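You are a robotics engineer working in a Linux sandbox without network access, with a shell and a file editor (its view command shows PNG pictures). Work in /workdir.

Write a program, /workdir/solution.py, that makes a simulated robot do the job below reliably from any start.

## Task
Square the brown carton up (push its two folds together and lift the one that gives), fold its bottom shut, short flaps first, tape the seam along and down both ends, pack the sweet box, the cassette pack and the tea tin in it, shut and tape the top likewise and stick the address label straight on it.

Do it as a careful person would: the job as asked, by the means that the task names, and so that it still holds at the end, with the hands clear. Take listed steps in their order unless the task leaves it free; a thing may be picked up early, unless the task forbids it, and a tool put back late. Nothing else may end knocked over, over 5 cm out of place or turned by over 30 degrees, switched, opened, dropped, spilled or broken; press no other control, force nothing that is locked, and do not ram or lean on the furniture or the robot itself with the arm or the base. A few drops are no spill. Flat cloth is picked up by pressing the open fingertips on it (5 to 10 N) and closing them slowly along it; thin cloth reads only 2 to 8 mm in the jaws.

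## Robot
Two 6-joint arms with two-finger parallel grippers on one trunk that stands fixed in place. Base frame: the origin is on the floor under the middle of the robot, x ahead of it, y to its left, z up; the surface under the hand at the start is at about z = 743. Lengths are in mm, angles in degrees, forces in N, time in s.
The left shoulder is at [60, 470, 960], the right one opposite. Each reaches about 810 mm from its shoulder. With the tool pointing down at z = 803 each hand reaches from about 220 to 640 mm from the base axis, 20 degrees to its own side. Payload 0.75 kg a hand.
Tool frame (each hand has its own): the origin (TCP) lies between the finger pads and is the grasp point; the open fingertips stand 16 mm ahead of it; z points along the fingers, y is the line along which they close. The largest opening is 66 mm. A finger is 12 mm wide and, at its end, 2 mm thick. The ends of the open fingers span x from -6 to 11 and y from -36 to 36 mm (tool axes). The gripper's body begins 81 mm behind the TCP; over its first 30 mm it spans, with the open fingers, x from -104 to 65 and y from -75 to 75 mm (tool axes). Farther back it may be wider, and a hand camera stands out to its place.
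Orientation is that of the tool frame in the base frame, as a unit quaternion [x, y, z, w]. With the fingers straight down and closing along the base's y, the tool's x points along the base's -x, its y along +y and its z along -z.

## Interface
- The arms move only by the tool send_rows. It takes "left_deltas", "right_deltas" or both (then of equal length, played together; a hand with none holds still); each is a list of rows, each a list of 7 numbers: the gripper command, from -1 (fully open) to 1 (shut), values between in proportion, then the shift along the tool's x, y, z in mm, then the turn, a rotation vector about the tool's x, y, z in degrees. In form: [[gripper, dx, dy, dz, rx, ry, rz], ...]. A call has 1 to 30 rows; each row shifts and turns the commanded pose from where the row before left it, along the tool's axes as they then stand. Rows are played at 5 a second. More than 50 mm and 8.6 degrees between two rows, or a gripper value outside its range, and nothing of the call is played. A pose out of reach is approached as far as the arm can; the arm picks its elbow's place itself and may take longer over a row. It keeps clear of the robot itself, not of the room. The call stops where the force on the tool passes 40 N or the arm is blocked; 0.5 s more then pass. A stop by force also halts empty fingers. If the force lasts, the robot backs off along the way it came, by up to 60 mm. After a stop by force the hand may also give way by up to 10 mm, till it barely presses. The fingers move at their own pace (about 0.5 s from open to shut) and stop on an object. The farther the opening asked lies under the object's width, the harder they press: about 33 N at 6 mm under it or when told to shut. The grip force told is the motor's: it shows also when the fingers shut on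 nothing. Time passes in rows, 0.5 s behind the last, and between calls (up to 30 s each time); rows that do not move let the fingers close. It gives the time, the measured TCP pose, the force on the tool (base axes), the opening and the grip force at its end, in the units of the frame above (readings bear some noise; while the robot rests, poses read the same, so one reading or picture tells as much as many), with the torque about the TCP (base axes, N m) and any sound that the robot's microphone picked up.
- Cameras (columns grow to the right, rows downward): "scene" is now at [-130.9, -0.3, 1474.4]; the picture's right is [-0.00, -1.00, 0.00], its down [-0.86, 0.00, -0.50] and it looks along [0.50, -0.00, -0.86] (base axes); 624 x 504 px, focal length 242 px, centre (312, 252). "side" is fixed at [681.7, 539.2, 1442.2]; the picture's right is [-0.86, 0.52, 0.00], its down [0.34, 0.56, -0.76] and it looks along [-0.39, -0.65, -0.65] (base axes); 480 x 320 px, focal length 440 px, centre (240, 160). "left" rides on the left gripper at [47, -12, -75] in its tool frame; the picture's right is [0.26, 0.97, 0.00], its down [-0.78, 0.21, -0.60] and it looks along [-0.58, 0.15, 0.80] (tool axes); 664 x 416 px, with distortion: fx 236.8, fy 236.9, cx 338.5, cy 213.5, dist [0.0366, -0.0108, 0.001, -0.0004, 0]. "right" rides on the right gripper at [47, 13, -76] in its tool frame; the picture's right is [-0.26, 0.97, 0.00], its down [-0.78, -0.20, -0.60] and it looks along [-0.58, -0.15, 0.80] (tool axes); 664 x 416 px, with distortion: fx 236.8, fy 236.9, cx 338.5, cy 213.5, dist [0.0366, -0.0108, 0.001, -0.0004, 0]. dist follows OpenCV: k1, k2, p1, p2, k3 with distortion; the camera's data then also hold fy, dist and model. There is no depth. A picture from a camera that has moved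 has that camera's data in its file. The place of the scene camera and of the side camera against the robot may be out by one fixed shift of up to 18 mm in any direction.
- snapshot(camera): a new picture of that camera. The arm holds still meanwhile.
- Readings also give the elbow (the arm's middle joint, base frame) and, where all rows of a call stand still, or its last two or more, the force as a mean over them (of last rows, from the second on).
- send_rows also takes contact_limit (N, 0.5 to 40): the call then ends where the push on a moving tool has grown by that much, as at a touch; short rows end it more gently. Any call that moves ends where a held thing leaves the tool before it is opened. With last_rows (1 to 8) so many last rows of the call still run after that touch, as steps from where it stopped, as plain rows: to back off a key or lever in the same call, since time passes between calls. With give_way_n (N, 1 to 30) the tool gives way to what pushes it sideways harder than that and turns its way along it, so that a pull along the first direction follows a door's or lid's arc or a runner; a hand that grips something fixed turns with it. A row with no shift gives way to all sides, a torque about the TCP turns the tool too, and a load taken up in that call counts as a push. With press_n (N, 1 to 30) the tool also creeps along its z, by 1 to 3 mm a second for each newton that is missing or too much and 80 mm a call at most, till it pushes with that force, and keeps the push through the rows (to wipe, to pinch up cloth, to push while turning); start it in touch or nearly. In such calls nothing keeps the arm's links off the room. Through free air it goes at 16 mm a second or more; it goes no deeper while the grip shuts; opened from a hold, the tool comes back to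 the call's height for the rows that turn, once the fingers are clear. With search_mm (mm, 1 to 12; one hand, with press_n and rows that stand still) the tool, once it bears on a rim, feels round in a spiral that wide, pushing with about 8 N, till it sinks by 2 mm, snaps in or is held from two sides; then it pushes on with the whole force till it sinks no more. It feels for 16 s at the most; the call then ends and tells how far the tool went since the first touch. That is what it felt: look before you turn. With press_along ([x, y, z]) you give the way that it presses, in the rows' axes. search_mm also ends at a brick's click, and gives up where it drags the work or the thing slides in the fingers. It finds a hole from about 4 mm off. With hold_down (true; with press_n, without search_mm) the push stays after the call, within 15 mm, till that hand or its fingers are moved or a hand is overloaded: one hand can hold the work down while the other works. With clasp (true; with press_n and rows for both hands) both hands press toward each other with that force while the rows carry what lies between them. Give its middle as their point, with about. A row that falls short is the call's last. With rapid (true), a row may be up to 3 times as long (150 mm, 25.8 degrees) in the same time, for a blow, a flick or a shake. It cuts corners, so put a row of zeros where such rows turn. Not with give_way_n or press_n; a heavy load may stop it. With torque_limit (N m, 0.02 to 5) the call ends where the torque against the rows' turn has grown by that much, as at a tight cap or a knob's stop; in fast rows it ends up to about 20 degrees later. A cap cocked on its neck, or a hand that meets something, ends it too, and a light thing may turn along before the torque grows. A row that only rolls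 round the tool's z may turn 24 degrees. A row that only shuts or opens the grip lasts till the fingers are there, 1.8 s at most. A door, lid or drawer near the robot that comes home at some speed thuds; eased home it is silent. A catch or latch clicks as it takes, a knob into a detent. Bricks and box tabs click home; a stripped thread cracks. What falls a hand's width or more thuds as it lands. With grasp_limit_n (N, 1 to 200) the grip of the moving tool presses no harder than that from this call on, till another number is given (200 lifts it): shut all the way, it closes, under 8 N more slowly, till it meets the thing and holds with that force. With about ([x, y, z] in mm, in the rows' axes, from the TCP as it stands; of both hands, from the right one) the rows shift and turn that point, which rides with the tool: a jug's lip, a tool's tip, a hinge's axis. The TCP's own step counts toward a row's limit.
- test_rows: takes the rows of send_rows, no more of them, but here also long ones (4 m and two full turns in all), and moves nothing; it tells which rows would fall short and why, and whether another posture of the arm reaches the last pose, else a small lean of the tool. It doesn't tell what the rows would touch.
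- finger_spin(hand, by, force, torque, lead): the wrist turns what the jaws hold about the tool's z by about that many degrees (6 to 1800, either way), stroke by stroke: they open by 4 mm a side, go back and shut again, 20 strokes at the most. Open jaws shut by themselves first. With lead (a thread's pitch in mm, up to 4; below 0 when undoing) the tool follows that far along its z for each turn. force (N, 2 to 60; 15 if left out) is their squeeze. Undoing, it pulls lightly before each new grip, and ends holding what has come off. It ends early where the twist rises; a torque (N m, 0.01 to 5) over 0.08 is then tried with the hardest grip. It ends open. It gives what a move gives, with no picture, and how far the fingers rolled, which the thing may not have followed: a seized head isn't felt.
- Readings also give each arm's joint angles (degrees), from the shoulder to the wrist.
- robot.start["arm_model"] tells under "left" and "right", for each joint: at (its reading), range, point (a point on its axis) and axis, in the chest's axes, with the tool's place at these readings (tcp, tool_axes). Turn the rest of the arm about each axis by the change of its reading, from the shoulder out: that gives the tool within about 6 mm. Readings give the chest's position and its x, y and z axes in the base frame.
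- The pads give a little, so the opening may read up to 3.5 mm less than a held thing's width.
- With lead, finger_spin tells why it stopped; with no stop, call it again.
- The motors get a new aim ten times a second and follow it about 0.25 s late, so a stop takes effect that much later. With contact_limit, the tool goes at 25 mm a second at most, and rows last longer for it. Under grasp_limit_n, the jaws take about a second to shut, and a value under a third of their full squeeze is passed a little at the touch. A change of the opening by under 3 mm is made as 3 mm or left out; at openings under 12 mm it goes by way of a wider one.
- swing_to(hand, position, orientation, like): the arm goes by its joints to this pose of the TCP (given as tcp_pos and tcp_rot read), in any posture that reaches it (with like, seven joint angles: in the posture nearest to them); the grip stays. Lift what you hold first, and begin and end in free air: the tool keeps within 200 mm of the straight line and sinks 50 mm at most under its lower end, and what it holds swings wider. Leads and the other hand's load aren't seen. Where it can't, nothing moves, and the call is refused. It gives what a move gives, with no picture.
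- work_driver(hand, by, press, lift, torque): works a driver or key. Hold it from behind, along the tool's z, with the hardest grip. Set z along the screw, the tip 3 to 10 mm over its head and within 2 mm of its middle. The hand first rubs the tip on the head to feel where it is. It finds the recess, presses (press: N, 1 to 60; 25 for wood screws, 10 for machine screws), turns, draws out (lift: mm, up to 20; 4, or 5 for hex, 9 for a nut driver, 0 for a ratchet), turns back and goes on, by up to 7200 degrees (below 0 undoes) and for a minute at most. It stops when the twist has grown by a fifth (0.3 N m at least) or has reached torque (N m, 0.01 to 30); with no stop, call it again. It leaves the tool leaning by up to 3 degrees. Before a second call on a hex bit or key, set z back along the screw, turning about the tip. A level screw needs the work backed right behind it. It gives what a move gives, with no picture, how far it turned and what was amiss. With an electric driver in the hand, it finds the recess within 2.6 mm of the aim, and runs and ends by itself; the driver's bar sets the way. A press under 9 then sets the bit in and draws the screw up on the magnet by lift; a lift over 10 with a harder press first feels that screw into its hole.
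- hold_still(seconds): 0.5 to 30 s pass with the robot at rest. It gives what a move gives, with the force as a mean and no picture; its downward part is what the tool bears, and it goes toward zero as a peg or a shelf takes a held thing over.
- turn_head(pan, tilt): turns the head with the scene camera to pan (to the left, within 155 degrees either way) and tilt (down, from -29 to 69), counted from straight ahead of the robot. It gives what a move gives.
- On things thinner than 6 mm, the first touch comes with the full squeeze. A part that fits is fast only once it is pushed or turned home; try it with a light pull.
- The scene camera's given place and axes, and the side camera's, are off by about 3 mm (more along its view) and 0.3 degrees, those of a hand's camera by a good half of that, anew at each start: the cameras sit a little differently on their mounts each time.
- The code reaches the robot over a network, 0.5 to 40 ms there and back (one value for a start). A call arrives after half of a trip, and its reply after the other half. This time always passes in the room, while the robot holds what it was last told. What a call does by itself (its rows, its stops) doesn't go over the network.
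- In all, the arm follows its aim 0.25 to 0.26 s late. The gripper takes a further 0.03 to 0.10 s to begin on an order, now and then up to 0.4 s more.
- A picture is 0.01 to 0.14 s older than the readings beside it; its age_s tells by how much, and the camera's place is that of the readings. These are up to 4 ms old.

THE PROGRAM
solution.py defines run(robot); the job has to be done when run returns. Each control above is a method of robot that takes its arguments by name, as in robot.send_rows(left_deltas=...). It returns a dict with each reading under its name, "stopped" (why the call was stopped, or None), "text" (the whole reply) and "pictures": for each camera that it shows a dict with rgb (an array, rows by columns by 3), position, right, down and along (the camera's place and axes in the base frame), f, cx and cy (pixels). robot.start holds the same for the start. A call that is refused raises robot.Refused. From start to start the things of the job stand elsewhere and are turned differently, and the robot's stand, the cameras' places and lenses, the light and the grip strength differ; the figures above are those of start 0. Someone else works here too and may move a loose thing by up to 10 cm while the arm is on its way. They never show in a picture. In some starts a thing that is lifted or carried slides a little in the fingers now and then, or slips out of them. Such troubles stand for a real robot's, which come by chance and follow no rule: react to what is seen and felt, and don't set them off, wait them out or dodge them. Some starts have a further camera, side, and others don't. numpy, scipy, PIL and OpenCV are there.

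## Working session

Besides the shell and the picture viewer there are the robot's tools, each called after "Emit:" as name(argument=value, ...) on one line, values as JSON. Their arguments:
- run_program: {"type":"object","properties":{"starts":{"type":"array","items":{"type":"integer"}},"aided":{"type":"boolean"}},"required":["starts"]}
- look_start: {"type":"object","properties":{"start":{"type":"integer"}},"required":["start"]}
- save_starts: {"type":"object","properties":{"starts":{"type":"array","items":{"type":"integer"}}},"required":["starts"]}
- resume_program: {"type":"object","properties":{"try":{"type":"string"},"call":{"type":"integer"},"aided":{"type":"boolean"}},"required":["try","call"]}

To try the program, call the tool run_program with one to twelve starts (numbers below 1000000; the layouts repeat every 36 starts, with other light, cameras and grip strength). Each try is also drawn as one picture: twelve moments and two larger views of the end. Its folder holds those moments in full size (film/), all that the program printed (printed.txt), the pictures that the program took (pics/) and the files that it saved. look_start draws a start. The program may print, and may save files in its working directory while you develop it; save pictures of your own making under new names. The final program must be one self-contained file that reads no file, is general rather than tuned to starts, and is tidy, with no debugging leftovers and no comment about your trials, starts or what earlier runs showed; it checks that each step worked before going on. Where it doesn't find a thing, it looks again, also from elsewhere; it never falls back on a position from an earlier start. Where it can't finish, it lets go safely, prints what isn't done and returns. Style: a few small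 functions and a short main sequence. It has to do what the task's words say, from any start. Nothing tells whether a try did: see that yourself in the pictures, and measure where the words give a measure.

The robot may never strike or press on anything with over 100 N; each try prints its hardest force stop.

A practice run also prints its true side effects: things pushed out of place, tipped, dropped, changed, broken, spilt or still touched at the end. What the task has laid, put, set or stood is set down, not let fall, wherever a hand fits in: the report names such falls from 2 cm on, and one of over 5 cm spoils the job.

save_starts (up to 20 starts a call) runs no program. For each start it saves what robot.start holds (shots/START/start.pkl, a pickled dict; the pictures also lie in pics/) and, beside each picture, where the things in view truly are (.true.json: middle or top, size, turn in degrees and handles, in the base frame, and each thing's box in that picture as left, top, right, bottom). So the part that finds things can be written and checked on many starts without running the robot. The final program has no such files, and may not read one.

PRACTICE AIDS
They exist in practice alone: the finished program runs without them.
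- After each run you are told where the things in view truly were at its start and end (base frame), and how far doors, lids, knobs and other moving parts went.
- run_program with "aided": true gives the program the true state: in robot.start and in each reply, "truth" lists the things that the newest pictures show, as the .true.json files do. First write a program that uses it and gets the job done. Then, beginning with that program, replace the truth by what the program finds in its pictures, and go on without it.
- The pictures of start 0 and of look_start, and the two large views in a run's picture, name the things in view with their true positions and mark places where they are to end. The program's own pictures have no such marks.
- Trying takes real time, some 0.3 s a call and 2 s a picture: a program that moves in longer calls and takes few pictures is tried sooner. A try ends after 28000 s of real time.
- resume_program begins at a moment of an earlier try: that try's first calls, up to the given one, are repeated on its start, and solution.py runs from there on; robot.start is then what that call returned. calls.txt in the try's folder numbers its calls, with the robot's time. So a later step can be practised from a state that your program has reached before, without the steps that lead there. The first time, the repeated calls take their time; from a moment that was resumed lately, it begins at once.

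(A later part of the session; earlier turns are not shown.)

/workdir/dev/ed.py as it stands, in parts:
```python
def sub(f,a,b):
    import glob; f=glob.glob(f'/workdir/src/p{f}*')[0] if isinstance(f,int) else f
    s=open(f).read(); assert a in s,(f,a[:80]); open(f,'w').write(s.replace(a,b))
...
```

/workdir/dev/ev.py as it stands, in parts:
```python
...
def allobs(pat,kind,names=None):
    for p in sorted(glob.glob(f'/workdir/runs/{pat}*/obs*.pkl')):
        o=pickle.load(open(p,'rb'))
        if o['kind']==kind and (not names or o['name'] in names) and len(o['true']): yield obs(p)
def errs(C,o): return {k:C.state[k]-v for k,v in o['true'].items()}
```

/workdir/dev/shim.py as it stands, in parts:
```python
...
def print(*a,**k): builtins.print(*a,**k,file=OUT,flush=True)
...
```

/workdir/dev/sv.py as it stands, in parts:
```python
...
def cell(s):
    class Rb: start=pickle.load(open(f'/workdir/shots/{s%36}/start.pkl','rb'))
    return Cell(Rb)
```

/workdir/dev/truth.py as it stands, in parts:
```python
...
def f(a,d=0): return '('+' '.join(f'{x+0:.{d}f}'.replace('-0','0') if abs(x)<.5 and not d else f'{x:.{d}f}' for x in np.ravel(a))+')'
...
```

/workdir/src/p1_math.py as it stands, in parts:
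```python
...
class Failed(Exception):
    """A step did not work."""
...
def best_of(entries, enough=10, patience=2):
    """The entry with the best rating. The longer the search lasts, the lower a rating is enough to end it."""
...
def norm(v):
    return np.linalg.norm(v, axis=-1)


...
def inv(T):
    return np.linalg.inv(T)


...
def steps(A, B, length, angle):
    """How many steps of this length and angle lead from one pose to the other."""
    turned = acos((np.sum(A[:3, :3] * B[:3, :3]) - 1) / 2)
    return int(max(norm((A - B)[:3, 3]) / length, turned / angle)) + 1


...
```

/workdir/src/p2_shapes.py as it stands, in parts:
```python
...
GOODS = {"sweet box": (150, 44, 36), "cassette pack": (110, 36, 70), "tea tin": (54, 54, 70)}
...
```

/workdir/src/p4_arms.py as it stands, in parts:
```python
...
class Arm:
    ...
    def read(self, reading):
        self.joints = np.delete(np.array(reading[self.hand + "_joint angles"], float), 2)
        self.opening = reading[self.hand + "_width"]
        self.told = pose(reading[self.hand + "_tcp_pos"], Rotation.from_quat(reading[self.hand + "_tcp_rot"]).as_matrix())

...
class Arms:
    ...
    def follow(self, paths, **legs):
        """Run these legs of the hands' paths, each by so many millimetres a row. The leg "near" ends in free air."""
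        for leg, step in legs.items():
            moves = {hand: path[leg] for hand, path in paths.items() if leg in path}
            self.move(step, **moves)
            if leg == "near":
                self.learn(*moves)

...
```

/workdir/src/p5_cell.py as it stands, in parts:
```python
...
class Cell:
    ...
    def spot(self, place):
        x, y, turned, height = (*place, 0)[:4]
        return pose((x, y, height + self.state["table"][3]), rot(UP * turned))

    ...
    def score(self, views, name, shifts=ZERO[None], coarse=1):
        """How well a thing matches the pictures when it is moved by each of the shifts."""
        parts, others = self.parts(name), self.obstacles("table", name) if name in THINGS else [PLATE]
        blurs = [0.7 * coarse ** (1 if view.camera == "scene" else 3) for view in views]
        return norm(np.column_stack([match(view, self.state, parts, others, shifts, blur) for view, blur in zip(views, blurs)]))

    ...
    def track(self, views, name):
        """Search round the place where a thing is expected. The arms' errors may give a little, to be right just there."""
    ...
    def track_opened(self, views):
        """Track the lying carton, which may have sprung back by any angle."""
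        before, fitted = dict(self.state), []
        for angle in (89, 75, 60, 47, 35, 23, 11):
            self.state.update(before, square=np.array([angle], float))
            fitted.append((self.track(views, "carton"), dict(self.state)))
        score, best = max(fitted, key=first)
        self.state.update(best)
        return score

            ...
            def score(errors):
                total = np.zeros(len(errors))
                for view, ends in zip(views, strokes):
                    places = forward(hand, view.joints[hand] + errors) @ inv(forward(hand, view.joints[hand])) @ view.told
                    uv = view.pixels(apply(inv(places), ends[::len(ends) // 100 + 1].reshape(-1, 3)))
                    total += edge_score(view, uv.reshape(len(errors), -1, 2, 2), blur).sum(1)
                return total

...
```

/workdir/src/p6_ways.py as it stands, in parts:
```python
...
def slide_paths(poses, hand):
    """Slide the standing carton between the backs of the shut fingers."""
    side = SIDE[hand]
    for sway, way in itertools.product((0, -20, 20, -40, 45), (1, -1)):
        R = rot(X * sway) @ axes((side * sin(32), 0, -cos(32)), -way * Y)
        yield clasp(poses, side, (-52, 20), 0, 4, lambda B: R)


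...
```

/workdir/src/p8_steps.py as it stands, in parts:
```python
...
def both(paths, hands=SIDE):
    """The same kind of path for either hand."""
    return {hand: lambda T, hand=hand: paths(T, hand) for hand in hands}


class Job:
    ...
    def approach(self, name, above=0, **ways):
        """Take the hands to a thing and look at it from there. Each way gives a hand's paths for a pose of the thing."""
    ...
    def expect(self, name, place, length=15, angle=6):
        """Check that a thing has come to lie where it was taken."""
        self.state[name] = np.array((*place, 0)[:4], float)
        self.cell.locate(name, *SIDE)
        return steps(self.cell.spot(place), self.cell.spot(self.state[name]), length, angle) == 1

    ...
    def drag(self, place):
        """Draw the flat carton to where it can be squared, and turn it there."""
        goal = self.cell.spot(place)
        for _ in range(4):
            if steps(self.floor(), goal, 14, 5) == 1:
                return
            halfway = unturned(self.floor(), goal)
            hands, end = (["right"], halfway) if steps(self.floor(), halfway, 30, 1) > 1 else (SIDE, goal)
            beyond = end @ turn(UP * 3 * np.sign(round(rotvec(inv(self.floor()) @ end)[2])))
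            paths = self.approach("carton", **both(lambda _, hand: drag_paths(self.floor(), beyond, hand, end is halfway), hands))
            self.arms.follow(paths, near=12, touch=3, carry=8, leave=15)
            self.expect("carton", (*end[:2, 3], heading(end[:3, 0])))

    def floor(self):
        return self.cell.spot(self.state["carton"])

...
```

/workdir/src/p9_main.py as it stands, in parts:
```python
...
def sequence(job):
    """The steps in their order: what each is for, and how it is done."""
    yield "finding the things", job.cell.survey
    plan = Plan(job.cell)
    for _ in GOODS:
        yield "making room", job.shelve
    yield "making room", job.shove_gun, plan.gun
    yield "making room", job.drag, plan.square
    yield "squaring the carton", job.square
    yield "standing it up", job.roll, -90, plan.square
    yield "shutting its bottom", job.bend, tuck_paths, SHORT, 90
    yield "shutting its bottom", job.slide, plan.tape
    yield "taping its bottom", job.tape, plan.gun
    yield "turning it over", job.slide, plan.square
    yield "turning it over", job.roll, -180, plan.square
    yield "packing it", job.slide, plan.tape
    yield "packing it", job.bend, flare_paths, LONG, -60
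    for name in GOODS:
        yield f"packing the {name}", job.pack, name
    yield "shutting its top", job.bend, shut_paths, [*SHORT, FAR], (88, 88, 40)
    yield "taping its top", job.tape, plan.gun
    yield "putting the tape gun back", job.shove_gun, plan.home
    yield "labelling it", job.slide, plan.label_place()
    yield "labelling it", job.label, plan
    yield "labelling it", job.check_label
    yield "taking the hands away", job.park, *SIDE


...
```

```bash
cd /workdir; cat dev/truth.py; echo ------; cat dev/dry2.py; echo -----; cat dall; echo; cat dev/t_loc.py; ls runs | tail -30
```

```text
TN={'tape gun':'red tape gun','feeder':'label feeder','carton':'brown carton'}
def f(a,d=0): return '('+' '.join(f'{x+0:.{d}f}'.replace('-0','0') if abs(x)<.5 and not d else f'{x:.{d}f}' for x in np.ravel(a))+')'
def true_state(C,T,n):
    S=C.state
    if n!='carton':
        t=T.get(TN.get(n,n))
        if t is None: return {}
        a=S[n][2]+wrap(t['yaw']-S[n][2],180 if n in GOODS else 360)*(n!='tea tin')
        return {n:np.array([*t['centre'][:2],a,S[n][3]])}
    from scipy.optimize import least_squares
    o={}; sq=next((180-T[k]['now'] if k=='back wall' else T[k]['now'] for k in('left wall','right wall','back wall') if k in T),S['square'][0])
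    e,W=('top',('back','right','front','left')) if C.flipped else ('bottom',('front','right','back','left'))
    o['square']=np.array([180-sq if C.flipped else sq]); o['flaps']=np.array([T.get(f'{k} {e} flap',{'now':a})['now'] for k,a in zip(W,S['flaps'])],float)
    keep=S['carton'],S['square']; S['square']=o['square']
    def res(p):
        S['carton']=np.array([*p,0]); r=[(p-keep[0][:3])*.003]
        for k,(w,l,h) in zip(W,carton_walls(C.frame('carton'),S['square'][0])):
            t=T.get('brown carton' if k=='front' else k+' wall')
            if t: r.append((w[:3,3]-t['centre'])[:2])
            for ee in('top','bottom'):
                t=T.get(f'{k} {ee} flap')
                if t: r.append((apply(w,UP*h*(1 if ee==e else -1))-t['pivot'])[:2]); r.append([20*np.dot(np.cross(w[:3,0],t['axis']),UP)])
        return np.concatenate(r)
    s=least_squares(res,keep[0][:3]); S['carton'],S['square']=keep; o['carton']=np.array([*s.x,0])
    if abs(s.fun).max()>5: print('   truth misfit',f(abs(s.fun).max()))
    return o
def true_grip(C,T,h,n,g):
    t=T.get(TN.get(n,n))
    if t is None: return g
    tool=C.arms[h].tool
    if n!='tape gun':
        G=inv(g); G[:3,3]+=apply(inv(tool),t['centre'])-apply(G,UP*GOODS[n][2]/2); return inv(G)
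    c,k=apply(inv(tool),[t['centre'],t['handles'][0]]); x=unit((c-k)*[1,0,1]); G=np.column_stack([x,-Y,np.cross(x,-Y)])
    y=np.degrees(np.arcsin(-(c-k)[1]/94.6))-10.7; return inv(pose(c,G@rot(UP*y))@pose(-UP*29))
------
# dry2.py layouts... : the whole job on a perfect fake robot
exec(open('/workdir/dev/sv.py').read())
import traceback,os
class Fake:
    Refused=KeyError
    def __init__(s,n): s.start=pickle.load(open(f'/workdir/shots/{n}/start.pkl','rb')); s.t=0; s.n=0; s.p=0
    def __getattr__(s,k):
        def g(**kw):
            r=dict(text='heard rip rip rip',stopped=None); s.n+=1; s.t+=.5+.2*max(len(kw.get(h+'_deltas',[])) for h in SIDE)
            for h in SIDE:
                for row in kw.get(h+'_deltas',[]): assert norm(row[1:4])<=50 and norm(row[4:])<=8.6,row
                a=J.arms[h]; P=forward(h,a.meant); r.update({h+'_joint angles':np.insert(a.meant,2,0),h+'_width':a.width+12*bool(a.load.name),h+'_tcp_pos':P[:3,3],h+'_tcp_rot':Rotation.from_matrix(P[:3,:3]).as_quat()})
            return r
        return g
def survey(C):
    for h in SIDE: C.arms.travel(h,PARK,66)
    S=pickle.load(open(f'/workdir/dev/st/L{s}.pkl','rb')); S.pop('size',0); C.state.update(S); C.wood=BROWN
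def feel(J,h):
    a=J.arms[h]; R.p+=2
    if a.load.name=='tape gun': a.load=load_of('tape gun',GUN_HELD)
    return a.load.grip
def locate(C,n,*h,**k): R.p+=1+len(h)
Cell.track_flaps=lambda *a:0; Cell.tape_gaps=lambda C:np.zeros(0); Cell.score=lambda *a:[0]; Cell.track=lambda *a:1; Cell.survey=survey; Cell.locate=locate; Job.feel=feel; Job.mark=lambda *a:0; Job.check=lambda *a:0
_P=Plan
def Plan(C):
    p=f'/tmp/plan{s}.pkl'
    if os.environ.get('FRESH') or not os.path.exists(p): P=_P(C); P.cell=None; pickle.dump(P.__dict__,open(p,'wb'))
    P=_P.__new__(_P); P.__dict__=pickle.load(open(p,'rb')); P.cell=C; notes.append(f(max(P.log,key=lambda l:min(l[::2]))[::2])); return P
_r=Job.reach
def reach(J,h,paths,but,*above):
    paths=list(paths); k=J.arms.choose(h,paths,J.cell.obstacles('table',*but),J.arms[h].load)[0]
    if k<0: notes.append(f'{step.__name__}/{h[0]}:{k:.0f}')
    return _r(J,h,paths,but,*above)
Job.reach=reach
_lp=_P.label_place
def lp(P):
    p=_lp(P); d=p-P.cell.state['carton'][:3]
    if norm(d)>1: notes.append('lab'+f(d))
    return p
_P.label_place=lp
if os.environ.get('X'): exec(open(os.environ['X']).read())
for s in map(int,sys.argv[1:]):
    R=Fake(s); J=Job(R); t0=time.time(); notes=[]
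    try:
        for i,(what,step,*a) in enumerate(sequence(J)): step(*a)
        print(s,'ok',*notes,round(time.time()-t0),flush=True)
    except Failed as e: print(s,'FAIL',i,step.__name__,e,*notes,[fr.name+str(fr.lineno) for fr in traceback.extract_tb(e.__traceback__) if 'p8' in fr.filename],flush=True)
-----
#!/bin/bash
export OMP_NUM_THREADS=1; cd /workdir; (timeout 560 python3 dev/dry2.py $(seq 0 9) $(seq 11 17) > /tmp/a.txt 2>&1 &  timeout 560 python3 dev/dry2.py $(seq 18 35) > /tmp/b.txt 2>&1; wait); cat /tmp/a.txt /tmp/b.txt | tr -d "'" | cut -c1-190

exec(open('/workdir/dev/ev.py').read())
import collections
S=collections.defaultdict(list); t0=time.time(); rnd=np.random.default_rng(1); D=float(sys.argv[2]); N=0
for o,C,V in allobs(sys.argv[1],'locate'):
    n=o['name']; a=rnd.uniform(0,360); C.state[n][:3]+=D*np.array([cos(a),sin(a),rnd.uniform(-.1,.1)])*rnd.uniform(.3,1); N+=1
    sc=C.track(V,n); E=errs(C,o); e=E[n]; e[2]*=n!='tea tin'
    nu=max(norm((forward(v.camera,v.joints[v.camera]+C.state[v.camera])-forward(v.camera,v.joints[v.camera]+C.errors[v.camera]))[:3,3]) for v in V[1:]) if len(V)>1 else 0
    S[n[:5]].append((norm(e[:2]),abs(e[2]),abs(E.get('square',[0])[0]),np.abs(E.get('flaps',0)).max(),nu,sc))
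    if norm(e[:2])>9 or abs(e[2])>3 or np.abs(E.get('flaps',0)).max()>12 or sc<.33 or nu>6: print(o['id'],o['step'],n[:4],*map(f,E.values()),f(sc,2),f(nu))
for k,v in sorted(S.items()): print(k,len(v),f(np.median(v,0),1),f(np.max(v,0)[:5]),f(np.min(v,0)[5:],2))
print((time.time()-t0)/N)
085_start5
086_start1
086_start16
086_start20
086_start27
086_start33
086_start8
087_start8
088_start16
088_start20
088_start27
088_start33
089_start16
089_start2
089_start29
089_start8
090_start0
090_start11
090_start17
090_start7
090_start8
091_start11
092_start0
092_start11
092_start19
092_start24
093_start0
093_start12
093_start15
093_start24
```

```bash
cd /workdir; cat dev/ev.py; cat > /tmp/t6.py <<'E'
exec(open('/workdir/dev/ev.py').read())
import collections
S=collections.defaultdict(list)
for o,C,V in allobs('09[23]','locate'):
    n=o['name']
    C.state.update(o['after']['state']); E=errs(C,o)
    if n not in E: continue
    good=norm(E[n][:2])<12 and abs(E.get('square',[0])[0])<15
    S[n[:5]+('L' if n=='carton' and C.lying else ''),good].append(C.score(V,n)[0])
for k,v in sorted(S.items()): print(k[0],k[1],len(v),f(np.percentile(v,[0,5,25,50,100]),2),flush=True)
E
cat > /tmp/t8.py <<'E'
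exec(open('/workdir/dev/ev.py').read())
for o,C,V in allobs('093','locate'):
    n=o['name']
    if n=='carton' and C.lying and C.state['square'][0]>3 and o['step']==6:
        t0=time.time(); k=C.track_opened(V); E=errs(C,o); print(o['id'],f(k,2),f(E['square']),f(E['carton'][:3]),round(time.time()-t0),flush=True)
E
export OMP_NUM_THREADS=1; (timeout 280 python3 /tmp/t6.py > /tmp/a.txt 2>&1 & timeout 280 python3 /tmp/t8.py > /tmp/b.txt 2>&1; wait); cat /tmp/a.txt /tmp/b.txt
```

```text
exec(open('/workdir/dev/sv.py').read())
import copy
def obs(p):
    if not p.endswith('pkl'): r,n=p.split('/'); p=glob.glob(f'/workdir/runs/{r.replace("_","_start")}/obs{int(n):03d}.pkl')[0]
    o=pickle.load(open(p,'rb')); o['id']=p.split('/')[-2].replace('start','')+'/'+str(int(p[-7:-4]))
    if o['kind']=='survey': return o,None,None
    C=cell(0); b=copy.deepcopy(o['before']); C.state.update(b.pop('state')); C.__dict__.update(b)
    if 'lower' in b:
        C.flipped=b['lower']>0; C.taped=o['step'] in(11,20,21) or o['step']==12 and not C.flipped
        if C.taped or C.flipped: C.state['square'][0]=90
    if o['kind']=='held': o['loads'][o['hand']]=(o['name'],GUN_HELD if o['name']=='tape gun' else o['grip'])
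    for h,(n,g) in o['loads'].items(): C.arms[h].load=load_of(n,g) if n else NO_LOAD
    V=[View(c,dict(p,rgb=cv2.imdecode(p['rgb'],1)),j,w) for c,p,j,w in o['views']]
    for h in SIDE: C.arms[h].joints=V[0].joints[h]; C.arms[h].opening=V[0].widths[h]
    return o,C,V
def allobs(pat,kind,names=None):
    for p in sorted(glob.glob(f'/workdir/runs/{pat}*/obs*.pkl')):
        o=pickle.load(open(p,'rb'))
        if o['kind']==kind and (not names or o['name'] in names) and len(o['true']): yield obs(p)
def errs(C,o): return {k:C.state[k]-v for k,v in o['true'].items()}
carto False 12 (0.18 0.18 0.19 0.38 0.45)
carto True 99 (0.30 0.42 0.51 0.59 0.83)
cartoL False 6 (0.36 0.36 0.37 0.39 0.46)
cartoL True 38 (0.18 0.36 0.50 0.53 0.71)
casse False 1 (0.42 0.42 0.42 0.42 0.42)
casse True 24 (0.41 0.42 0.58 0.68 0.81)
feede True 3 (0.83 0.83 0.84 0.85 0.88)
sweet True 20 (0.32 0.33 0.41 0.51 0.73)
tape  True 25 (0.51 0.59 0.63 0.69 0.87)
tea t True 19 (0.34 0.50 0.54 0.57 0.82)
093_0/19 (0.64) (3) (-1 3 -0) 28
093_15/23 (0.68) (-1) (3 -1 -1) 28
093_24/15 (0.64) (-3) (-1 2 -0) 28
```

```bash
cd /workdir; cat > /tmp/e.py <<'E'
exec(open('/workdir/dev/ed.py').read())
sub(5,'''        before, fitted = dict(self.state), []
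        for angle in (89, 75, 60, 47, 35, 23, 11):
            self.state.update(before, square=np.array([angle], float))
            fitted.append((self.track(views, "carton"), dict(self.state)))
        score, best = max(fitted, key=first)
''','''        before = dict(self.state)

        def fitted(angle):
            self.state.update(before, square=np.array([angle], float))
            return self.track(views, "carton"), dict(self.state)

        score, best = best_of(map(fitted, (89, 75, 60, 47, 35, 23, 11)), 0.55, 100)
''')
sub(8,'''        goal = self.cell.spot(place)
        if steps(self.floor(), goal, 12, 5) > 1:
            paths = self.approach("carton", **both(lambda B, hand: slide_paths([B, goal @ inv(self.floor()) @ B], hand)))
            self.arms.follow(paths, touch=12, carry=20, leave=12)
            if not self.expect("carton", place, 12, 5):
                raise Failed("the carton does not follow the hands")
''','''        goal = self.cell.spot(place)
        for slack in (1, 1, 1.5):
            if steps(self.floor(), goal, 12 * slack, 5 * slack) > 1:
                paths = self.approach("carton", **both(lambda B, hand: slide_paths([B, goal @ inv(self.floor()) @ B], hand)))
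                self.arms.follow(paths, touch=12, carry=20, leave=12)
                self.expect("carton", place)
        if steps(self.floor(), goal, 35, 12) > 1:
            raise Failed("the carton does not follow the hands")
''')
sub(9,'''    for _ in GOODS:
        yield "making room", job.shelve''','''    for _ in range(len(GOODS) + 1):
        yield "making room", job.shelve''')
E
cat dev/ed.py; python3 /tmp/e.py; FRESH=1 ./dall
```

```text
def sub(f,a,b):
    import glob; f=glob.glob(f'/workdir/src/p{f}*')[0] if isinstance(f,int) else f
    s=open(f).read(); assert a in s,(f,a[:80]); open(f,'w').write(s.replace(a,b))
def cut(f,a,b,new):
    import glob; f=glob.glob(f'/workdir/src/p{f}*')[0] if isinstance(f,int) else f
    s=open(f).read(); i=s.index(a); j=len(s) if b is None else s.index(b,i+1); open(f,'w').write(s[:i]+new+s[j:])
0 ok (5 2 6) 16
1 ok (11 5 8) lab(0 -50 0) 17
2 ok (11 6 8) 7
3 ok (11 -2 -2) slide/l:-2 21
4 ok (11 6 5) 13
5 ok (11 6 6) 8
6 ok (10 5 6) 9
7 ok (10 6 7) 8
8 ok (6 6 7) lab(0 -50 0) 14
9 ok (11 -4 -1) tape/l:-1 19
11 ok (11 4 8) 9
12 ok (8 6 6) shelve/r:-5 shelve/r:-3 9
13 ok (6 6 8) 8
14 ok (11 4 6) 8
15 ok (11 0 -6) tape/l:-1 slide/l:-2 26
16 ok (6 6 8) 8
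17 ok (11 6 7) 8
18 ok (4 5 8) 11
19 ok (11 6 8) 8
20 ok (7 6 8) 8
21 ok (11 -9 -3) lab(50 0 0) 24
22 ok (3 6 2) 8
23 ok (11 5 6) shelve/r:-3 9
24 ok (10 6 7) 8
25 ok (3 6 8) 12
26 ok (11 6 5) lab(0 -25 0) 15
27 ok (11 2 7) lab(0 -50 0) 15
28 ok (11 6 7) 8
29 ok (11 6 8) 8
30 ok (11 6 7) 8
31 ok (11 2 -2) 23
32 ok (11 2 8) 7
33 ok (11 6 8) 8
34 ok (11 5 5) lab(0 -25 0) 16
35 ok (6 6 8) 8
```

```bash
cd /workdir; ./mk TRUTH=0 MAXF=5 DOG=4500
```

```text
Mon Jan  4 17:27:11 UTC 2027
```

Emit:
run_program(starts=[0,15,3,9,21,31,12,1,2,4,5,6], aided=true)

```text
start 0: the program ran to its end; ended at 1226 s after 547 calls; force stops 0; side effects: none; picture: runs/094_start0/film.png
truly, at the start (base frame, mm): brown carton middle [287.0, -198.0, 744.0], turned -100.0 degrees; sweet box middle [368.0, -5.0, 761.0], turned -19.0 degrees; brown carton inside top [241.0, -189.0, 821.0], turned -100.0 degrees; cassette pack middle [385.0, 96.0, 778.0], turned -13.0 degrees; tea tin middle [399.0, 199.0, 778.0], turned 161.0 degrees; address label middle [524.0, -9.0, 818.0], turned -82.0 degrees; brown carton front top flap middle [377.0, -214.0, 744.0], turned to 0.0 degrees (shut 90.0, open 0.0); brown carton left top flap middle [380.0, -179.0, 751.0], turned to 0.0 degrees (shut 90.0, open 0.0); brown carton back top flap middle [350.0, -361.0, 754.0], turned to 0.0 degrees (shut 90.0, open 0.0); brown carton left wall middle [294.0, -163.0, 751.0], turned to 2.0 degrees (shut 90.0, open 0.0); brown carton back wall middle [260.0, -345.0, 754.0], turned to 178.0 degrees (shut 90.0, open 0.0); label feeder middle [562.0, -3.0, 780.0], turned -82.0 degrees; brown carton left bottom flap middle [208.0, -147.0, 751.0], turned to 0.0 degrees (shut 90.0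, open 0.0); brown carton front bottom flap middle [198.0, -181.0, 744.0], turned to 0.0 degrees (shut 90.0, open 0.0); brown carton back bottom flap middle [171.0, -329.0, 754.0], turned to 0.0 degrees (shut 90.0, open 0.0); brown carton leaflet middle [665.0, -411.0, 875.0], turned -97.0 degrees
truly, at the end (base frame, mm): brown carton middle [438.0, -140.0, 798.0], turned -40.0 degrees; address label middle [413.0, -167.0, 853.0], turned -130.0 degrees; red tape gun middle [346.0, -602.0, 772.0], turned -13.0 degrees; brown carton back top flap middle [363.0, -228.0, 851.0], turned to 90.2 degrees (shut 90.0, open 0.0); brown carton back wall middle [338.0, -257.0, 798.0], turned to 89.6 degrees (shut 90.0, open 0.0); brown carton right top flap middle [445.0, -245.0, 847.0], turned to 89.9 degrees (shut 90.0, open 0.0); brown carton right wall middle [474.0, -270.0, 798.0], turned to 90.4 degrees (shut 90.0, open 0.0); brown carton front top flap middle [413.0, -169.0, 851.0], turned to 90.3 degrees (shut 90.0, open 0.0); brown carton left top flap middle [331.0, -151.0, 847.0], turned to 90.0 degrees (shut 90.0, open 0.0); brown carton leaflet middle [665.0, -411.0, 875.0], turned -97.0 degrees
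truly, parts that move: brown carton front top flap turns from 90 (shut) to 0 (open) degrees: 0 at the start, -102.2 to 90.3 on the way, 90.3 at the end; brown carton left top flap turns from 90 (shut) to 0 (open) degrees: 0 at the start, 0 to 109.2 on the way, 90 at the end; brown carton back top flap turns from 90 (shut) to 0 (open) degrees: 0 at the start, -107.7 to 90.3 on the way, 90.2 at the end; brown carton left wall turns from 90 (shut) to 0 (open) degrees: 2 at the start, 2 to 135 on the way, 90.4 at the end; brown carton back wall turns from 90 (shut) to 0 (open) degrees: 178 at the start, 45 to 178 on the way, 89.6 at the end; brown carton left bottom flap turns from 90 (shut) to 0 (open) degrees: 0 at the start, 0 to 144.2 on the way, 89.7 at the end; brown carton front bottom flap turns from 90 (shut) to 0 (open) degrees: 0 at the start, -1 to 90.7 on the way, 90 at the end; brown carton back bottom flap turns from 90 (shut) to 0 (open) degrees: 0 at the start, -1.5 to 90.7 on the way, 90 at the end

start 15: the program ran to its end; ended at 1119 s after 474 calls; force stops 0; side effects: none; picture: runs/094_start15/film.png
truly, at the start (base frame, mm): brown carton middle [369.0, -318.0, 734.0], turned -101.0 degrees; sweet box middle [319.0, -130.0, 750.0], turned 11.0 degrees; brown carton inside top [323.0, -309.0, 811.0], turned -101.0 degrees; cassette pack middle [336.0, 0.0, 767.0], turned -149.0 degrees; tea tin middle [465.0, 123.0, 767.0], turned 87.0 degrees; address label middle [536.0, -101.0, 807.0], turned -101.0 degrees; brown carton back wall middle [341.0, -466.0, 743.0], turned to 178.0 degrees (shut 90.0, open 0.0); brown carton left wall middle [376.0, -284.0, 740.0], turned to 2.0 degrees (shut 90.0, open 0.0);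 brown carton back top flap middle [431.0, -483.0, 743.0], turned to 0.0 degrees (shut 90.0, open 0.0); brown carton front top flap middle [459.0, -336.0, 734.0], turned to 0.0 degrees (shut 90.0, open 0.0); brown carton left top flap middle [462.0, -300.0, 740.0], turned to 0.0 degrees (shut 90.0, open 0.0); brown carton back bottom flap middle [251.0, -448.0, 743.0], turned to 0.0 degrees (shut 90.0, open 0.0); brown carton front bottom flap middle [280.0, -301.0, 734.0], turned to 0.0 degrees (shut 90.0, open 0.0); brown carton left bottom flap middle [290.0, -267.0, 740.0], turned to 0.0 degrees (shut 90.0, open 0.0); brown carton leaflet middle [684.0, -475.0, 865.0], turned -101.0 degrees; red tape gun middle [309.0, -705.0, 761.0], turned -1.0 degrees
truly, at the end (base frame, mm): brown carton middle [391.0, -135.0, 787.0], turned -53.0 degrees; sweet box middle [329.0, -143.0, 757.0], turned 135.0 degrees; cassette pack middle [290.0, -175.0, 774.0], turned 140.0 degrees; tea tin middle [357.0, -246.0, 774.0], turned -24.0 degrees; address label middle [536.0, -101.0, 807.0], turned -101.0 degrees; brown carton back top flap middle [241.0, -249.0, 858.0], turned to -62.5 degrees (shut 90.0, open 0.0); brown carton right top flap middle [373.0, -241.0, 840.0], turned to 84.7 degrees (shut 90.0, open 0.0); red tape gun middle [312.0, -711.0, 761.0], turned -2.0 degrees; brown carton right wall middle [396.0, -271.0, 787.0], turned to 89.3 degrees (shut 90.0, open 0.0); brown carton back wall middle [268.0, -228.0, 787.0], turned to 90.7 degrees (shut 90.0, open 0.0); brown carton front top flap middle [372.0, -149.0, 871.0], turned to 37.2 degrees (shut 90.0, open 0.0); brown carton right bottom flap middle [373.0, -241.0, 738.0], turned to 89.7 degrees (shut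 90.0, open 0.0); brown carton back bottom flap middle [299.0, -206.0, 734.0], turned to 90.1 degrees (shut 90.0, open 0.0); brown carton left top flap middle [286.0, -122.0, 839.0], turned to 86.4 degrees (shut 90.0, open 0.0)
truly, parts that move: brown carton back wall turns from 90 (shut) to 0 (open) degrees: 178 at the start, 45 to 178 on the way, 90.7 at the end; brown carton left wall turns from 90 (shut) to 0 (open) degrees: 2 at the start, 2 to 135 on the way, 89.3 at the end; brown carton back top flap turns from 90 (shut) to 0 (open) degrees: 0 at the start, -110.2 to 1.2 on the way, -62.5 at the end; brown carton front top flap turns from 90 (shut) to 0 (open) degrees: 0 at the start, -108.1 to 90 on the way, 37.2 at the end; brown carton left top flap turns from 90 (shut) to 0 (open) degrees: 0 at the start, 0 to 109.2 on the way, 86.4 at the end; brown carton back bottom flap turns from 90 (shut) to 0 (open) degrees: 0 at the start, 0 to 90.8 on the way, 90.1 at the end; brown carton front bottom flap turns from 90 (shut) to 0 (open) degrees: 0 at the start, 0 to 90.7 on the way, 90.1 at the end; brown carton left bottom flap turns from 90 (shut) to 0 (open) degrees: 0 at the start, 0 to 153.2 on the way, 89.7 at the end

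start 3: the program ran to its end; ended at 1282 s after 573 calls; force stops 0; side effects: none; picture: runs/094_start3/film.png
truly, at the start (base frame, mm): brown carton middle [474.0, -254.0, 742.0], turned -84.0 degrees; sweet box middle [475.0, 122.0, 758.0], turned 168.0 degrees; brown carton inside top [427.0, -259.0, 819.0], turned -84.0 degrees; cassette pack middle [375.0, 34.0, 775.0], turned -7.0 degrees; tea tin middle [309.0, -66.0, 775.0], turned 129.0 degrees; address label middle [525.0, -34.0, 815.0], turned -77.0 degrees; label feeder middle [562.0, -26.0, 778.0], turned -77.0 degrees; brown carton left bottom flap middle [384.0, -228.0, 748.0], turned to 0.0 degrees (shut 90.0, open 0.0); brown carton front bottom flap middle [383.0, -263.0, 742.0], turned to 0.0 degrees (shut 90.0, open 0.0); brown carton left wall middle [471.0, -219.0, 748.0], turned to 2.0 degrees (shut 90.0, open 0.0); brown carton back bottom flap middle [398.0, -413.0, 751.0], turned to 0.0 degrees (shut 90.0, open 0.0); brown carton left top flap middle [558.0, -211.0, 748.0], turned to 0.0 degrees (shut 90.0, open 0.0); brown carton back wall middle [489.0, -404.0, 751.0], turned to 178.0 degrees (shut 90.0, open 0.0); brown carton front top flap middle [565.0, -245.0, 742.0], turned to 0.0 degrees (shut 90.0, open 0.0); brown carton back top flap middle [580.0, -395.0, 751.0], turned to 0.0 degrees (shut 90.0, open 0.0)
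truly, at the end (base frame, mm): brown carton middle [387.0, -144.0, 795.0], turned -39.0 degrees; address label middle [362.0, -177.0, 850.0], turned -130.0 degrees; brown carton back top flap middle [314.0, -234.0, 848.0], turned to 90.2 degrees (shut 90.0, open 0.0); brown carton right top flap middle [395.0, -251.0, 844.0], turned to 89.9 degrees (shut 90.0, open 0.0); brown carton back wall middle [290.0, -264.0, 795.0], turned to 90.5 degrees (shut 90.0, open 0.0); red tape gun middle [496.0, -613.0, 769.0], turned 10.0 degrees; brown carton right wall middle [425.0, -275.0, 795.0], turned to 89.5 degrees (shut 90.0, open 0.0); brown carton front top flap middle [363.0, -174.0, 848.0], turned to 90.3 degrees (shut 90.0, open 0.0); brown carton left top flap middle [282.0, -157.0, 844.0], turned to 89.9 degrees (shut 90.0, open 0.0)
truly, parts that move: brown carton left bottom flap turns from 90 (shut) to 0 (open) degrees: 0 at the start, 0 to 154.7 on the way, 89.7 at the end; brown carton front bottom flap turns from 90 (shut) to 0 (open) degrees: 0 at the start, -0.2 to 90.4 on the way, 90 at the end; brown carton left wall turns from 90 (shut) to 0 (open) degrees: 2 at the start, 2 to 135 on the way, 89.5 at the end; brown carton back bottom flap turns from 90 (shut) to 0 (open) degrees: 0 at the start, -1.1 to 90.4 on the way, 90 at the end; brown carton left top flap turns from 90 (shut) to 0 (open) degrees: 0 at the start, 0 to 109.4 on the way, 89.9 at the end; brown carton back wall turns from 90 (shut) to 0 (open) degrees: 178 at the start, 45 to 178 on the way, 90.5 at the end; brown carton front top flap turns from 90 (shut) to 0 (open) degrees: 0 at the start, -94.6 to 90.3 on the way, 90.3 at the end; brown carton back top flap turns from 90 (shut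) to 0 (open) degrees: 0 at the start, -109.9 to 90.3 on the way, 90.2 at the end

start 9: the program ran to its end; ended at 485 s after 226 calls; force stops 0; side effects: pc tea is still touched; pc sweet is still touched; pc tapes is still touched; picture: runs/094_start9/film.png
truly, at the start (base frame, mm): brown carton middle [302.0, -318.0, 749.0], turned -73.0 degrees; sweet box middle [380.0, -128.0, 765.0], turned -10.0 degrees; brown carton inside top [257.0, -332.0, 825.0], turned -73.0 degrees; cassette pack middle [360.0, 113.0, 782.0], turned 176.0 degrees; tea tin middle [334.0, -1.0, 782.0], turned 135.0 degrees; address label middle [485.0, -13.0, 822.0], turned -96.0 degrees; brown carton left wall middle [292.0, -285.0, 755.0], turned to 2.0 degrees (shut 90.0, open 0.0); brown carton front top flap middle [390.0, -292.0, 749.0], turned to 0.0 degrees (shut 90.0, open 0.0); brown carton left top flap middle [376.0, -260.0, 755.0], turned to 0.0 degrees (shut 90.0, open 0.0); brown carton back wall middle [345.0, -462.0, 758.0], turned to 178.0 degrees (shut 90.0, open 0.0); brown carton back top flap middle [432.0, -436.0, 758.0], turned to 0.0 degrees (shut 90.0, open 0.0); label feeder middle [523.0, -17.0, 784.0], turned -96.0 degrees; brown carton left bottom flap middle [208.0, -310.0, 755.0], turned to 0.0 degrees (shut 90.0, open 0.0); brown carton front bottom flap middle [215.0, -344.0, 749.0], turned to 0.0 degrees (shut 90.0, open 0.0); brown carton back bottom flap middle [257.0, -488.0, 758.0], turned to 0.0 degrees (shut 90.0, open 0.0); brown carton leaflet middle [631.0, -397.0, 880.0], turned -105.0 degrees
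truly, at the end (base frame, mm): brown carton middle [320.0, -277.0, 876.0], turned -29.0 degrees; sweet box middle [56.0, 80.0, 851.0], turned 0.0 degrees; brown carton inside top [357.0, -210.0, 923.0], turned -29.0 degrees; cassette pack middle [55.0, -88.0, 868.0], turned 1.0 degrees; tea tin middle [-57.0, -6.0, 868.0], turned 165.0 degrees; address label middle [485.0, -13.0, 822.0], turned -96.0 degrees; brown carton front bottom flap middle [319.0, -278.0, 967.0], turned to -1.4 degrees (shut 90.0, open 0.0); brown carton right bottom flap middle [423.0, -246.0, 925.0], turned to 90.1 degrees (shut 90.0, open 0.0); brown carton right wall middle [456.0, -265.0, 876.0], turned to 88.7 degrees (shut 90.0, open 0.0); red tape gun middle [287.0, -727.0, 776.0], turned -6.0 degrees; brown carton front top flap middle [320.0, -277.0, 785.0], turned to -0.1 degrees (shut 90.0, open 0.0); brown carton left bottom flap middle [294.0, -175.0, 927.0], turned to 87.5 degrees (shut 90.0, open 0.0); brown carton back bottom flap middle [398.0, -143.0, 967.0], turned to -1.4 degrees (shut 90.0, open 0.0); brown carton right top flap middle [455.0, -264.0, 788.0], turned to 1.4 degrees (shut 90.0, open 0.0); brown carton left wall middle [261.0, -156.0, 876.0], turned to 88.7 degrees (shut 90.0, open 0.0); brown carton leaflet middle [631.0, -397.0, 880.0], turned -105.0 degrees
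truly, parts that move: brown carton left wall turns from 90 (shut) to 0 (open) degrees: 2 at the start, 2 to 135 on the way, 88.7 at the end; brown carton front top flap turns from 90 (shut) to 0 (open) degrees: 0 at the start, -0.1 to 3.8 on the way, -0.1 at the end; brown carton left top flap turns from 90 (shut) to 0 (open) degrees: 0 at the start, 0 to 0.2 on the way, 0.2 at the end; brown carton back wall turns from 90 (shut) to 0 (open) degrees: 178 at the start, 45 to 178 on the way, 91.3 at the end; brown carton back top flap turns from 90 (shut) to 0 (open) degrees: 0 at the start, 0 to 0.7 on the way, 0.7 at the end; brown carton left bottom flap turns from 90 (shut) to 0 (open) degrees: 0 at the start, 0 to 150.7 on the way, 87.5 at the end; brown carton front bottom flap turns from 90 (shut) to 0 (open) degrees: 0 at the start, -1.4 to 0.1 on the way, -1.4 at the end; brown carton back bottom flap turns from 90 (shut) to 0 (open) degrees: 0 at the start, -1.4 to 0 on the way, -1.4 at the end

start 21: the program ran to its end; ended at 630 s after 296 calls; force stops 3, the hardest at 44 N; side effects: pc tea is still touched; pc sweet is still touched; pc tapes is still touched; picture: runs/094_start21/film.png
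truly, at the start (base frame, mm): brown carton middle [586.0, -251.0, 733.0], turned -83.0 degrees; sweet box middle [389.0, -47.0, 749.0], turned 100.0 degrees; brown carton inside top [540.0, -257.0, 810.0], turned -83.0 degrees; cassette pack middle [341.0, 137.0, 766.0], turned -122.0 degrees; tea tin middle [634.0, 230.0, 766.0], turned 72.0 degrees; address label middle [480.0, 30.0, 806.0], turned -83.0 degrees; label feeder middle [517.0, 35.0, 769.0], turned -83.0 degrees; brown carton left bottom flap middle [495.0, -227.0, 739.0], turned to 0.0 degrees (shut 90.0, open 0.0); brown carton front bottom flap middle [496.0, -262.0, 733.0], turned to 0.0 degrees (shut 90.0, open 0.0); brown carton back bottom flap middle [513.0, -411.0, 742.0], turned to 0.0 degrees (shut 90.0, open 0.0); brown carton left wall middle [582.0, -217.0, 739.0], turned to 2.0 degrees (shut 90.0, open 0.0); brown carton back wall middle [604.0, -400.0, 742.0], turned to 178.0 degrees (shut 90.0, open 0.0)
truly, at the end (base frame, mm): brown carton middle [346.0, -109.0, 733.0], turned -106.0 degrees; sweet box middle [53.0, 77.0, 851.0], turned -180.0 degrees; brown carton inside top [301.0, -96.0, 810.0], turned -106.0 degrees; cassette pack middle [50.0, -85.0, 868.0], turned 0.0 degrees; tea tin middle [-57.0, 1.0, 868.0], turned -140.0 degrees; address label middle [480.0, 30.0, 806.0], turned -83.0 degrees; brown carton back top flap middle [392.0, -278.0, 742.0], turned to 0.0 degrees (shut 90.0, open 0.0); brown carton back wall middle [304.0, -253.0, 742.0], turned to 178.0 degrees (shut 90.0, open 0.0); brown carton back bottom flap middle [216.0, -227.0, 742.0], turned to 0.0 degrees (shut 90.0, open 0.0); red tape gun middle [591.0, -603.0, 760.0], turned 28.0 degrees
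truly, parts that move: brown carton left bottom flap turns from 90 (shut) to 0 (open) degrees: 0 at the start, 0 to 0.3 on the way, 0.2 at the end; brown carton front bottom flap turns from 90 (shut) to 0 (open) degrees: 0 at the start, 0 to 0 on the way, 0 at the end; brown carton back bottom flap turns from 90 (shut) to 0 (open) degrees: 0 at the start, 0 to 0 on the way, 0 at the end; brown carton left wall turns from 90 (shut) to 0 (open) degrees: 2 at the start, 2 to 2 on the way, 2 at the end; brown carton back wall turns from 90 (shut) to 0 (open) degrees: 178 at the start, 178 to 178 on the way, 178 at the end; brown carton left top flap turns from 90 (shut) to 0 (open) degrees: 0 at the start, -1.7 to 0 on the way, -1 at the end; brown carton front top flap turns from 90 (shut) to 0 (open) degrees: 0 at the start, 0 to 0 on the way, 0 at the end; brown carton back top flap turns from 90 (shut) to 0 (open) degrees: 0 at the start, 0 to 0 on the way, 0 at the end

start 31: the program ran to its end; ended at 1345 s after 582 calls; force stops 0; side effects: none; picture: runs/094_start31/film.png
truly, at the start (base frame, mm): sweet box middle [381.0, -94.0, 767.0], turned -5.0 degrees; brown carton inside top [418.0, -289.0, 828.0], turned -113.0 degrees; cassette pack middle [375.0, 6.0, 784.0], turned -135.0 degrees; tea tin middle [613.0, 44.0, 784.0], turned 45.0 degrees; address label middle [565.0, -62.0, 824.0], turned -97.0 degrees; brown carton back bottom flap middle [318.0, -410.0, 760.0], turned to 0.0 degrees (shut 90.0, open 0.0); brown carton front bottom flap middle [377.0, -272.0, 751.0], turned to 0.0 degrees (shut 90.0, open 0.0); brown carton left bottom flap middle [394.0, -241.0, 758.0], turned to 0.0 degrees (shut 90.0, open 0.0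); brown carton back wall middle [403.0, -446.0, 760.0], turned to 178.0 degrees (shut 90.0, open 0.0); brown carton left wall middle [475.0, -275.0, 758.0], turned to 2.0 degrees (shut 90.0, open 0.0); brown carton back top flap middle [487.0, -481.0, 760.0], turned to 0.0 degrees (shut 90.0, open 0.0); brown carton front top flap middle [545.0, -343.0, 751.0], turned to 0.0 degrees (shut 90.0, open 0.0); brown carton left top flap middle [555.0, -310.0, 758.0], turned to 0.0 degrees (shut 90.0, open 0.0); red tape gun middle [377.0, -679.0, 778.0], turned 3.0 degrees; label feeder middle [603.0, -67.0, 787.0], turned -97.0 degrees; brown carton leaflet middle [736.0, -426.0, 882.0], turned -97.0 degrees
truly, at the end (base frame, mm): brown carton middle [430.0, -139.0, 804.0], turned -42.0 degrees; address label middle [403.0, -169.0, 859.0], turned -131.0 degrees; red tape gun middle [377.0, -681.0, 778.0], turned 1.0 degrees; brown carton back top flap middle [353.0, -225.0, 857.0], turned to 90.2 degrees (shut 90.0, open 0.0); brown carton right top flap middle [434.0, -246.0, 854.0], turned to 90.0 degrees (shut 90.0, open 0.0); brown carton back wall middle [327.0, -253.0, 804.0], turned to 90.0 degrees (shut 90.0, open 0.0); brown carton right wall middle [462.0, -271.0, 804.0], turned to 90.0 degrees (shut 90.0, open 0.0); brown carton front top flap middle [405.0, -168.0, 857.0], turned to 90.3 degrees (shut 90.0, open 0.0); brown carton left top flap middle [324.0, -147.0, 854.0], turned to 90.0 degrees (shut 90.0, open 0.0)
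truly, parts that move: brown carton back bottom flap turns from 90 (shut) to 0 (open) degrees: 0 at the start, 0 to 90.5 on the way, 90 at the end; brown carton front bottom flap turns from 90 (shut) to 0 (open) degrees: 0 at the start, 0 to 90.5 on the way, 90 at the end; brown carton left bottom flap turns from 90 (shut) to 0 (open) degrees: 0 at the start, 0 to 151.7 on the way, 89.7 at the end; brown carton back wall turns from 90 (shut) to 0 (open) degrees: 178 at the start, 45 to 178 on the way, 90 at the end; brown carton left wall turns from 90 (shut) to 0 (open) degrees: 2 at the start, 2 to 135 on the way, 90 at the end; brown carton back top flap turns from 90 (shut) to 0 (open) degrees: 0 at the start, -109.1 to 90.4 on the way, 90.2 at the end; brown carton front top flap turns from 90 (shut) to 0 (open) degrees: 0 at the start, -94.9 to 90.3 on the way, 90.3 at the end; brown carton left top flap turns from 90 (shut) to 0 (open) degrees: 0 at the start, -0.1 to 103.4 on the way, 90 at the end

start 12: the program ran to its end; ended at 389 s after 202 calls; force stops 0; side effects: pc tea is still touched; pc sweet is still touched; pc tapes is still touched; picture: runs/094_start12/film.png
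truly, at the start (base frame, mm): brown carton middle [492.0, -234.0, 738.0], turned -96.0 degrees; sweet box middle [455.0, 33.0, 754.0], turned 91.0 degrees; brown carton inside top [445.0, -229.0, 815.0], turned -96.0 degrees; cassette pack middle [317.0, 76.0, 771.0], turned 38.0 degrees; tea tin middle [453.0, 212.0, 771.0], turned 169.0 degrees; address label middle [543.0, 39.0, 811.0], turned -96.0 degrees; brown carton left bottom flap middle [409.0, -189.0, 744.0], turned to 0.0 degrees (shut 90.0, open 0.0); brown carton front bottom flap middle [401.0, -224.0, 738.0], turned to 0.0 degrees (shut 90.0, open 0.0); brown carton left wall middle [496.0, -199.0, 744.0], turned to 2.0 degrees (shut 90.0, open 0.0); brown carton back bottom flap middle [385.0, -373.0, 747.0], turned to 0.0 degrees (shut 90.0, open 0.0); brown carton back wall middle [476.0, -383.0, 747.0], turned to 178.0 degrees (shut 90.0, open 0.0); label feeder middle [581.0, 34.0, 774.0], turned -96.0 degrees; brown carton left top flap middle [583.0, -208.0, 744.0], turned to 0.0 degrees (shut 90.0, open 0.0); brown carton front top flap middle [583.0, -244.0, 738.0], turned to 0.0 degrees (shut 90.0, open 0.0); brown carton back top flap middle [567.0, -393.0, 747.0], turned to 0.0 degrees (shut 90.0, open 0.0); brown carton leaflet middle [745.0, -317.0, 869.0], turned -97.0 degrees
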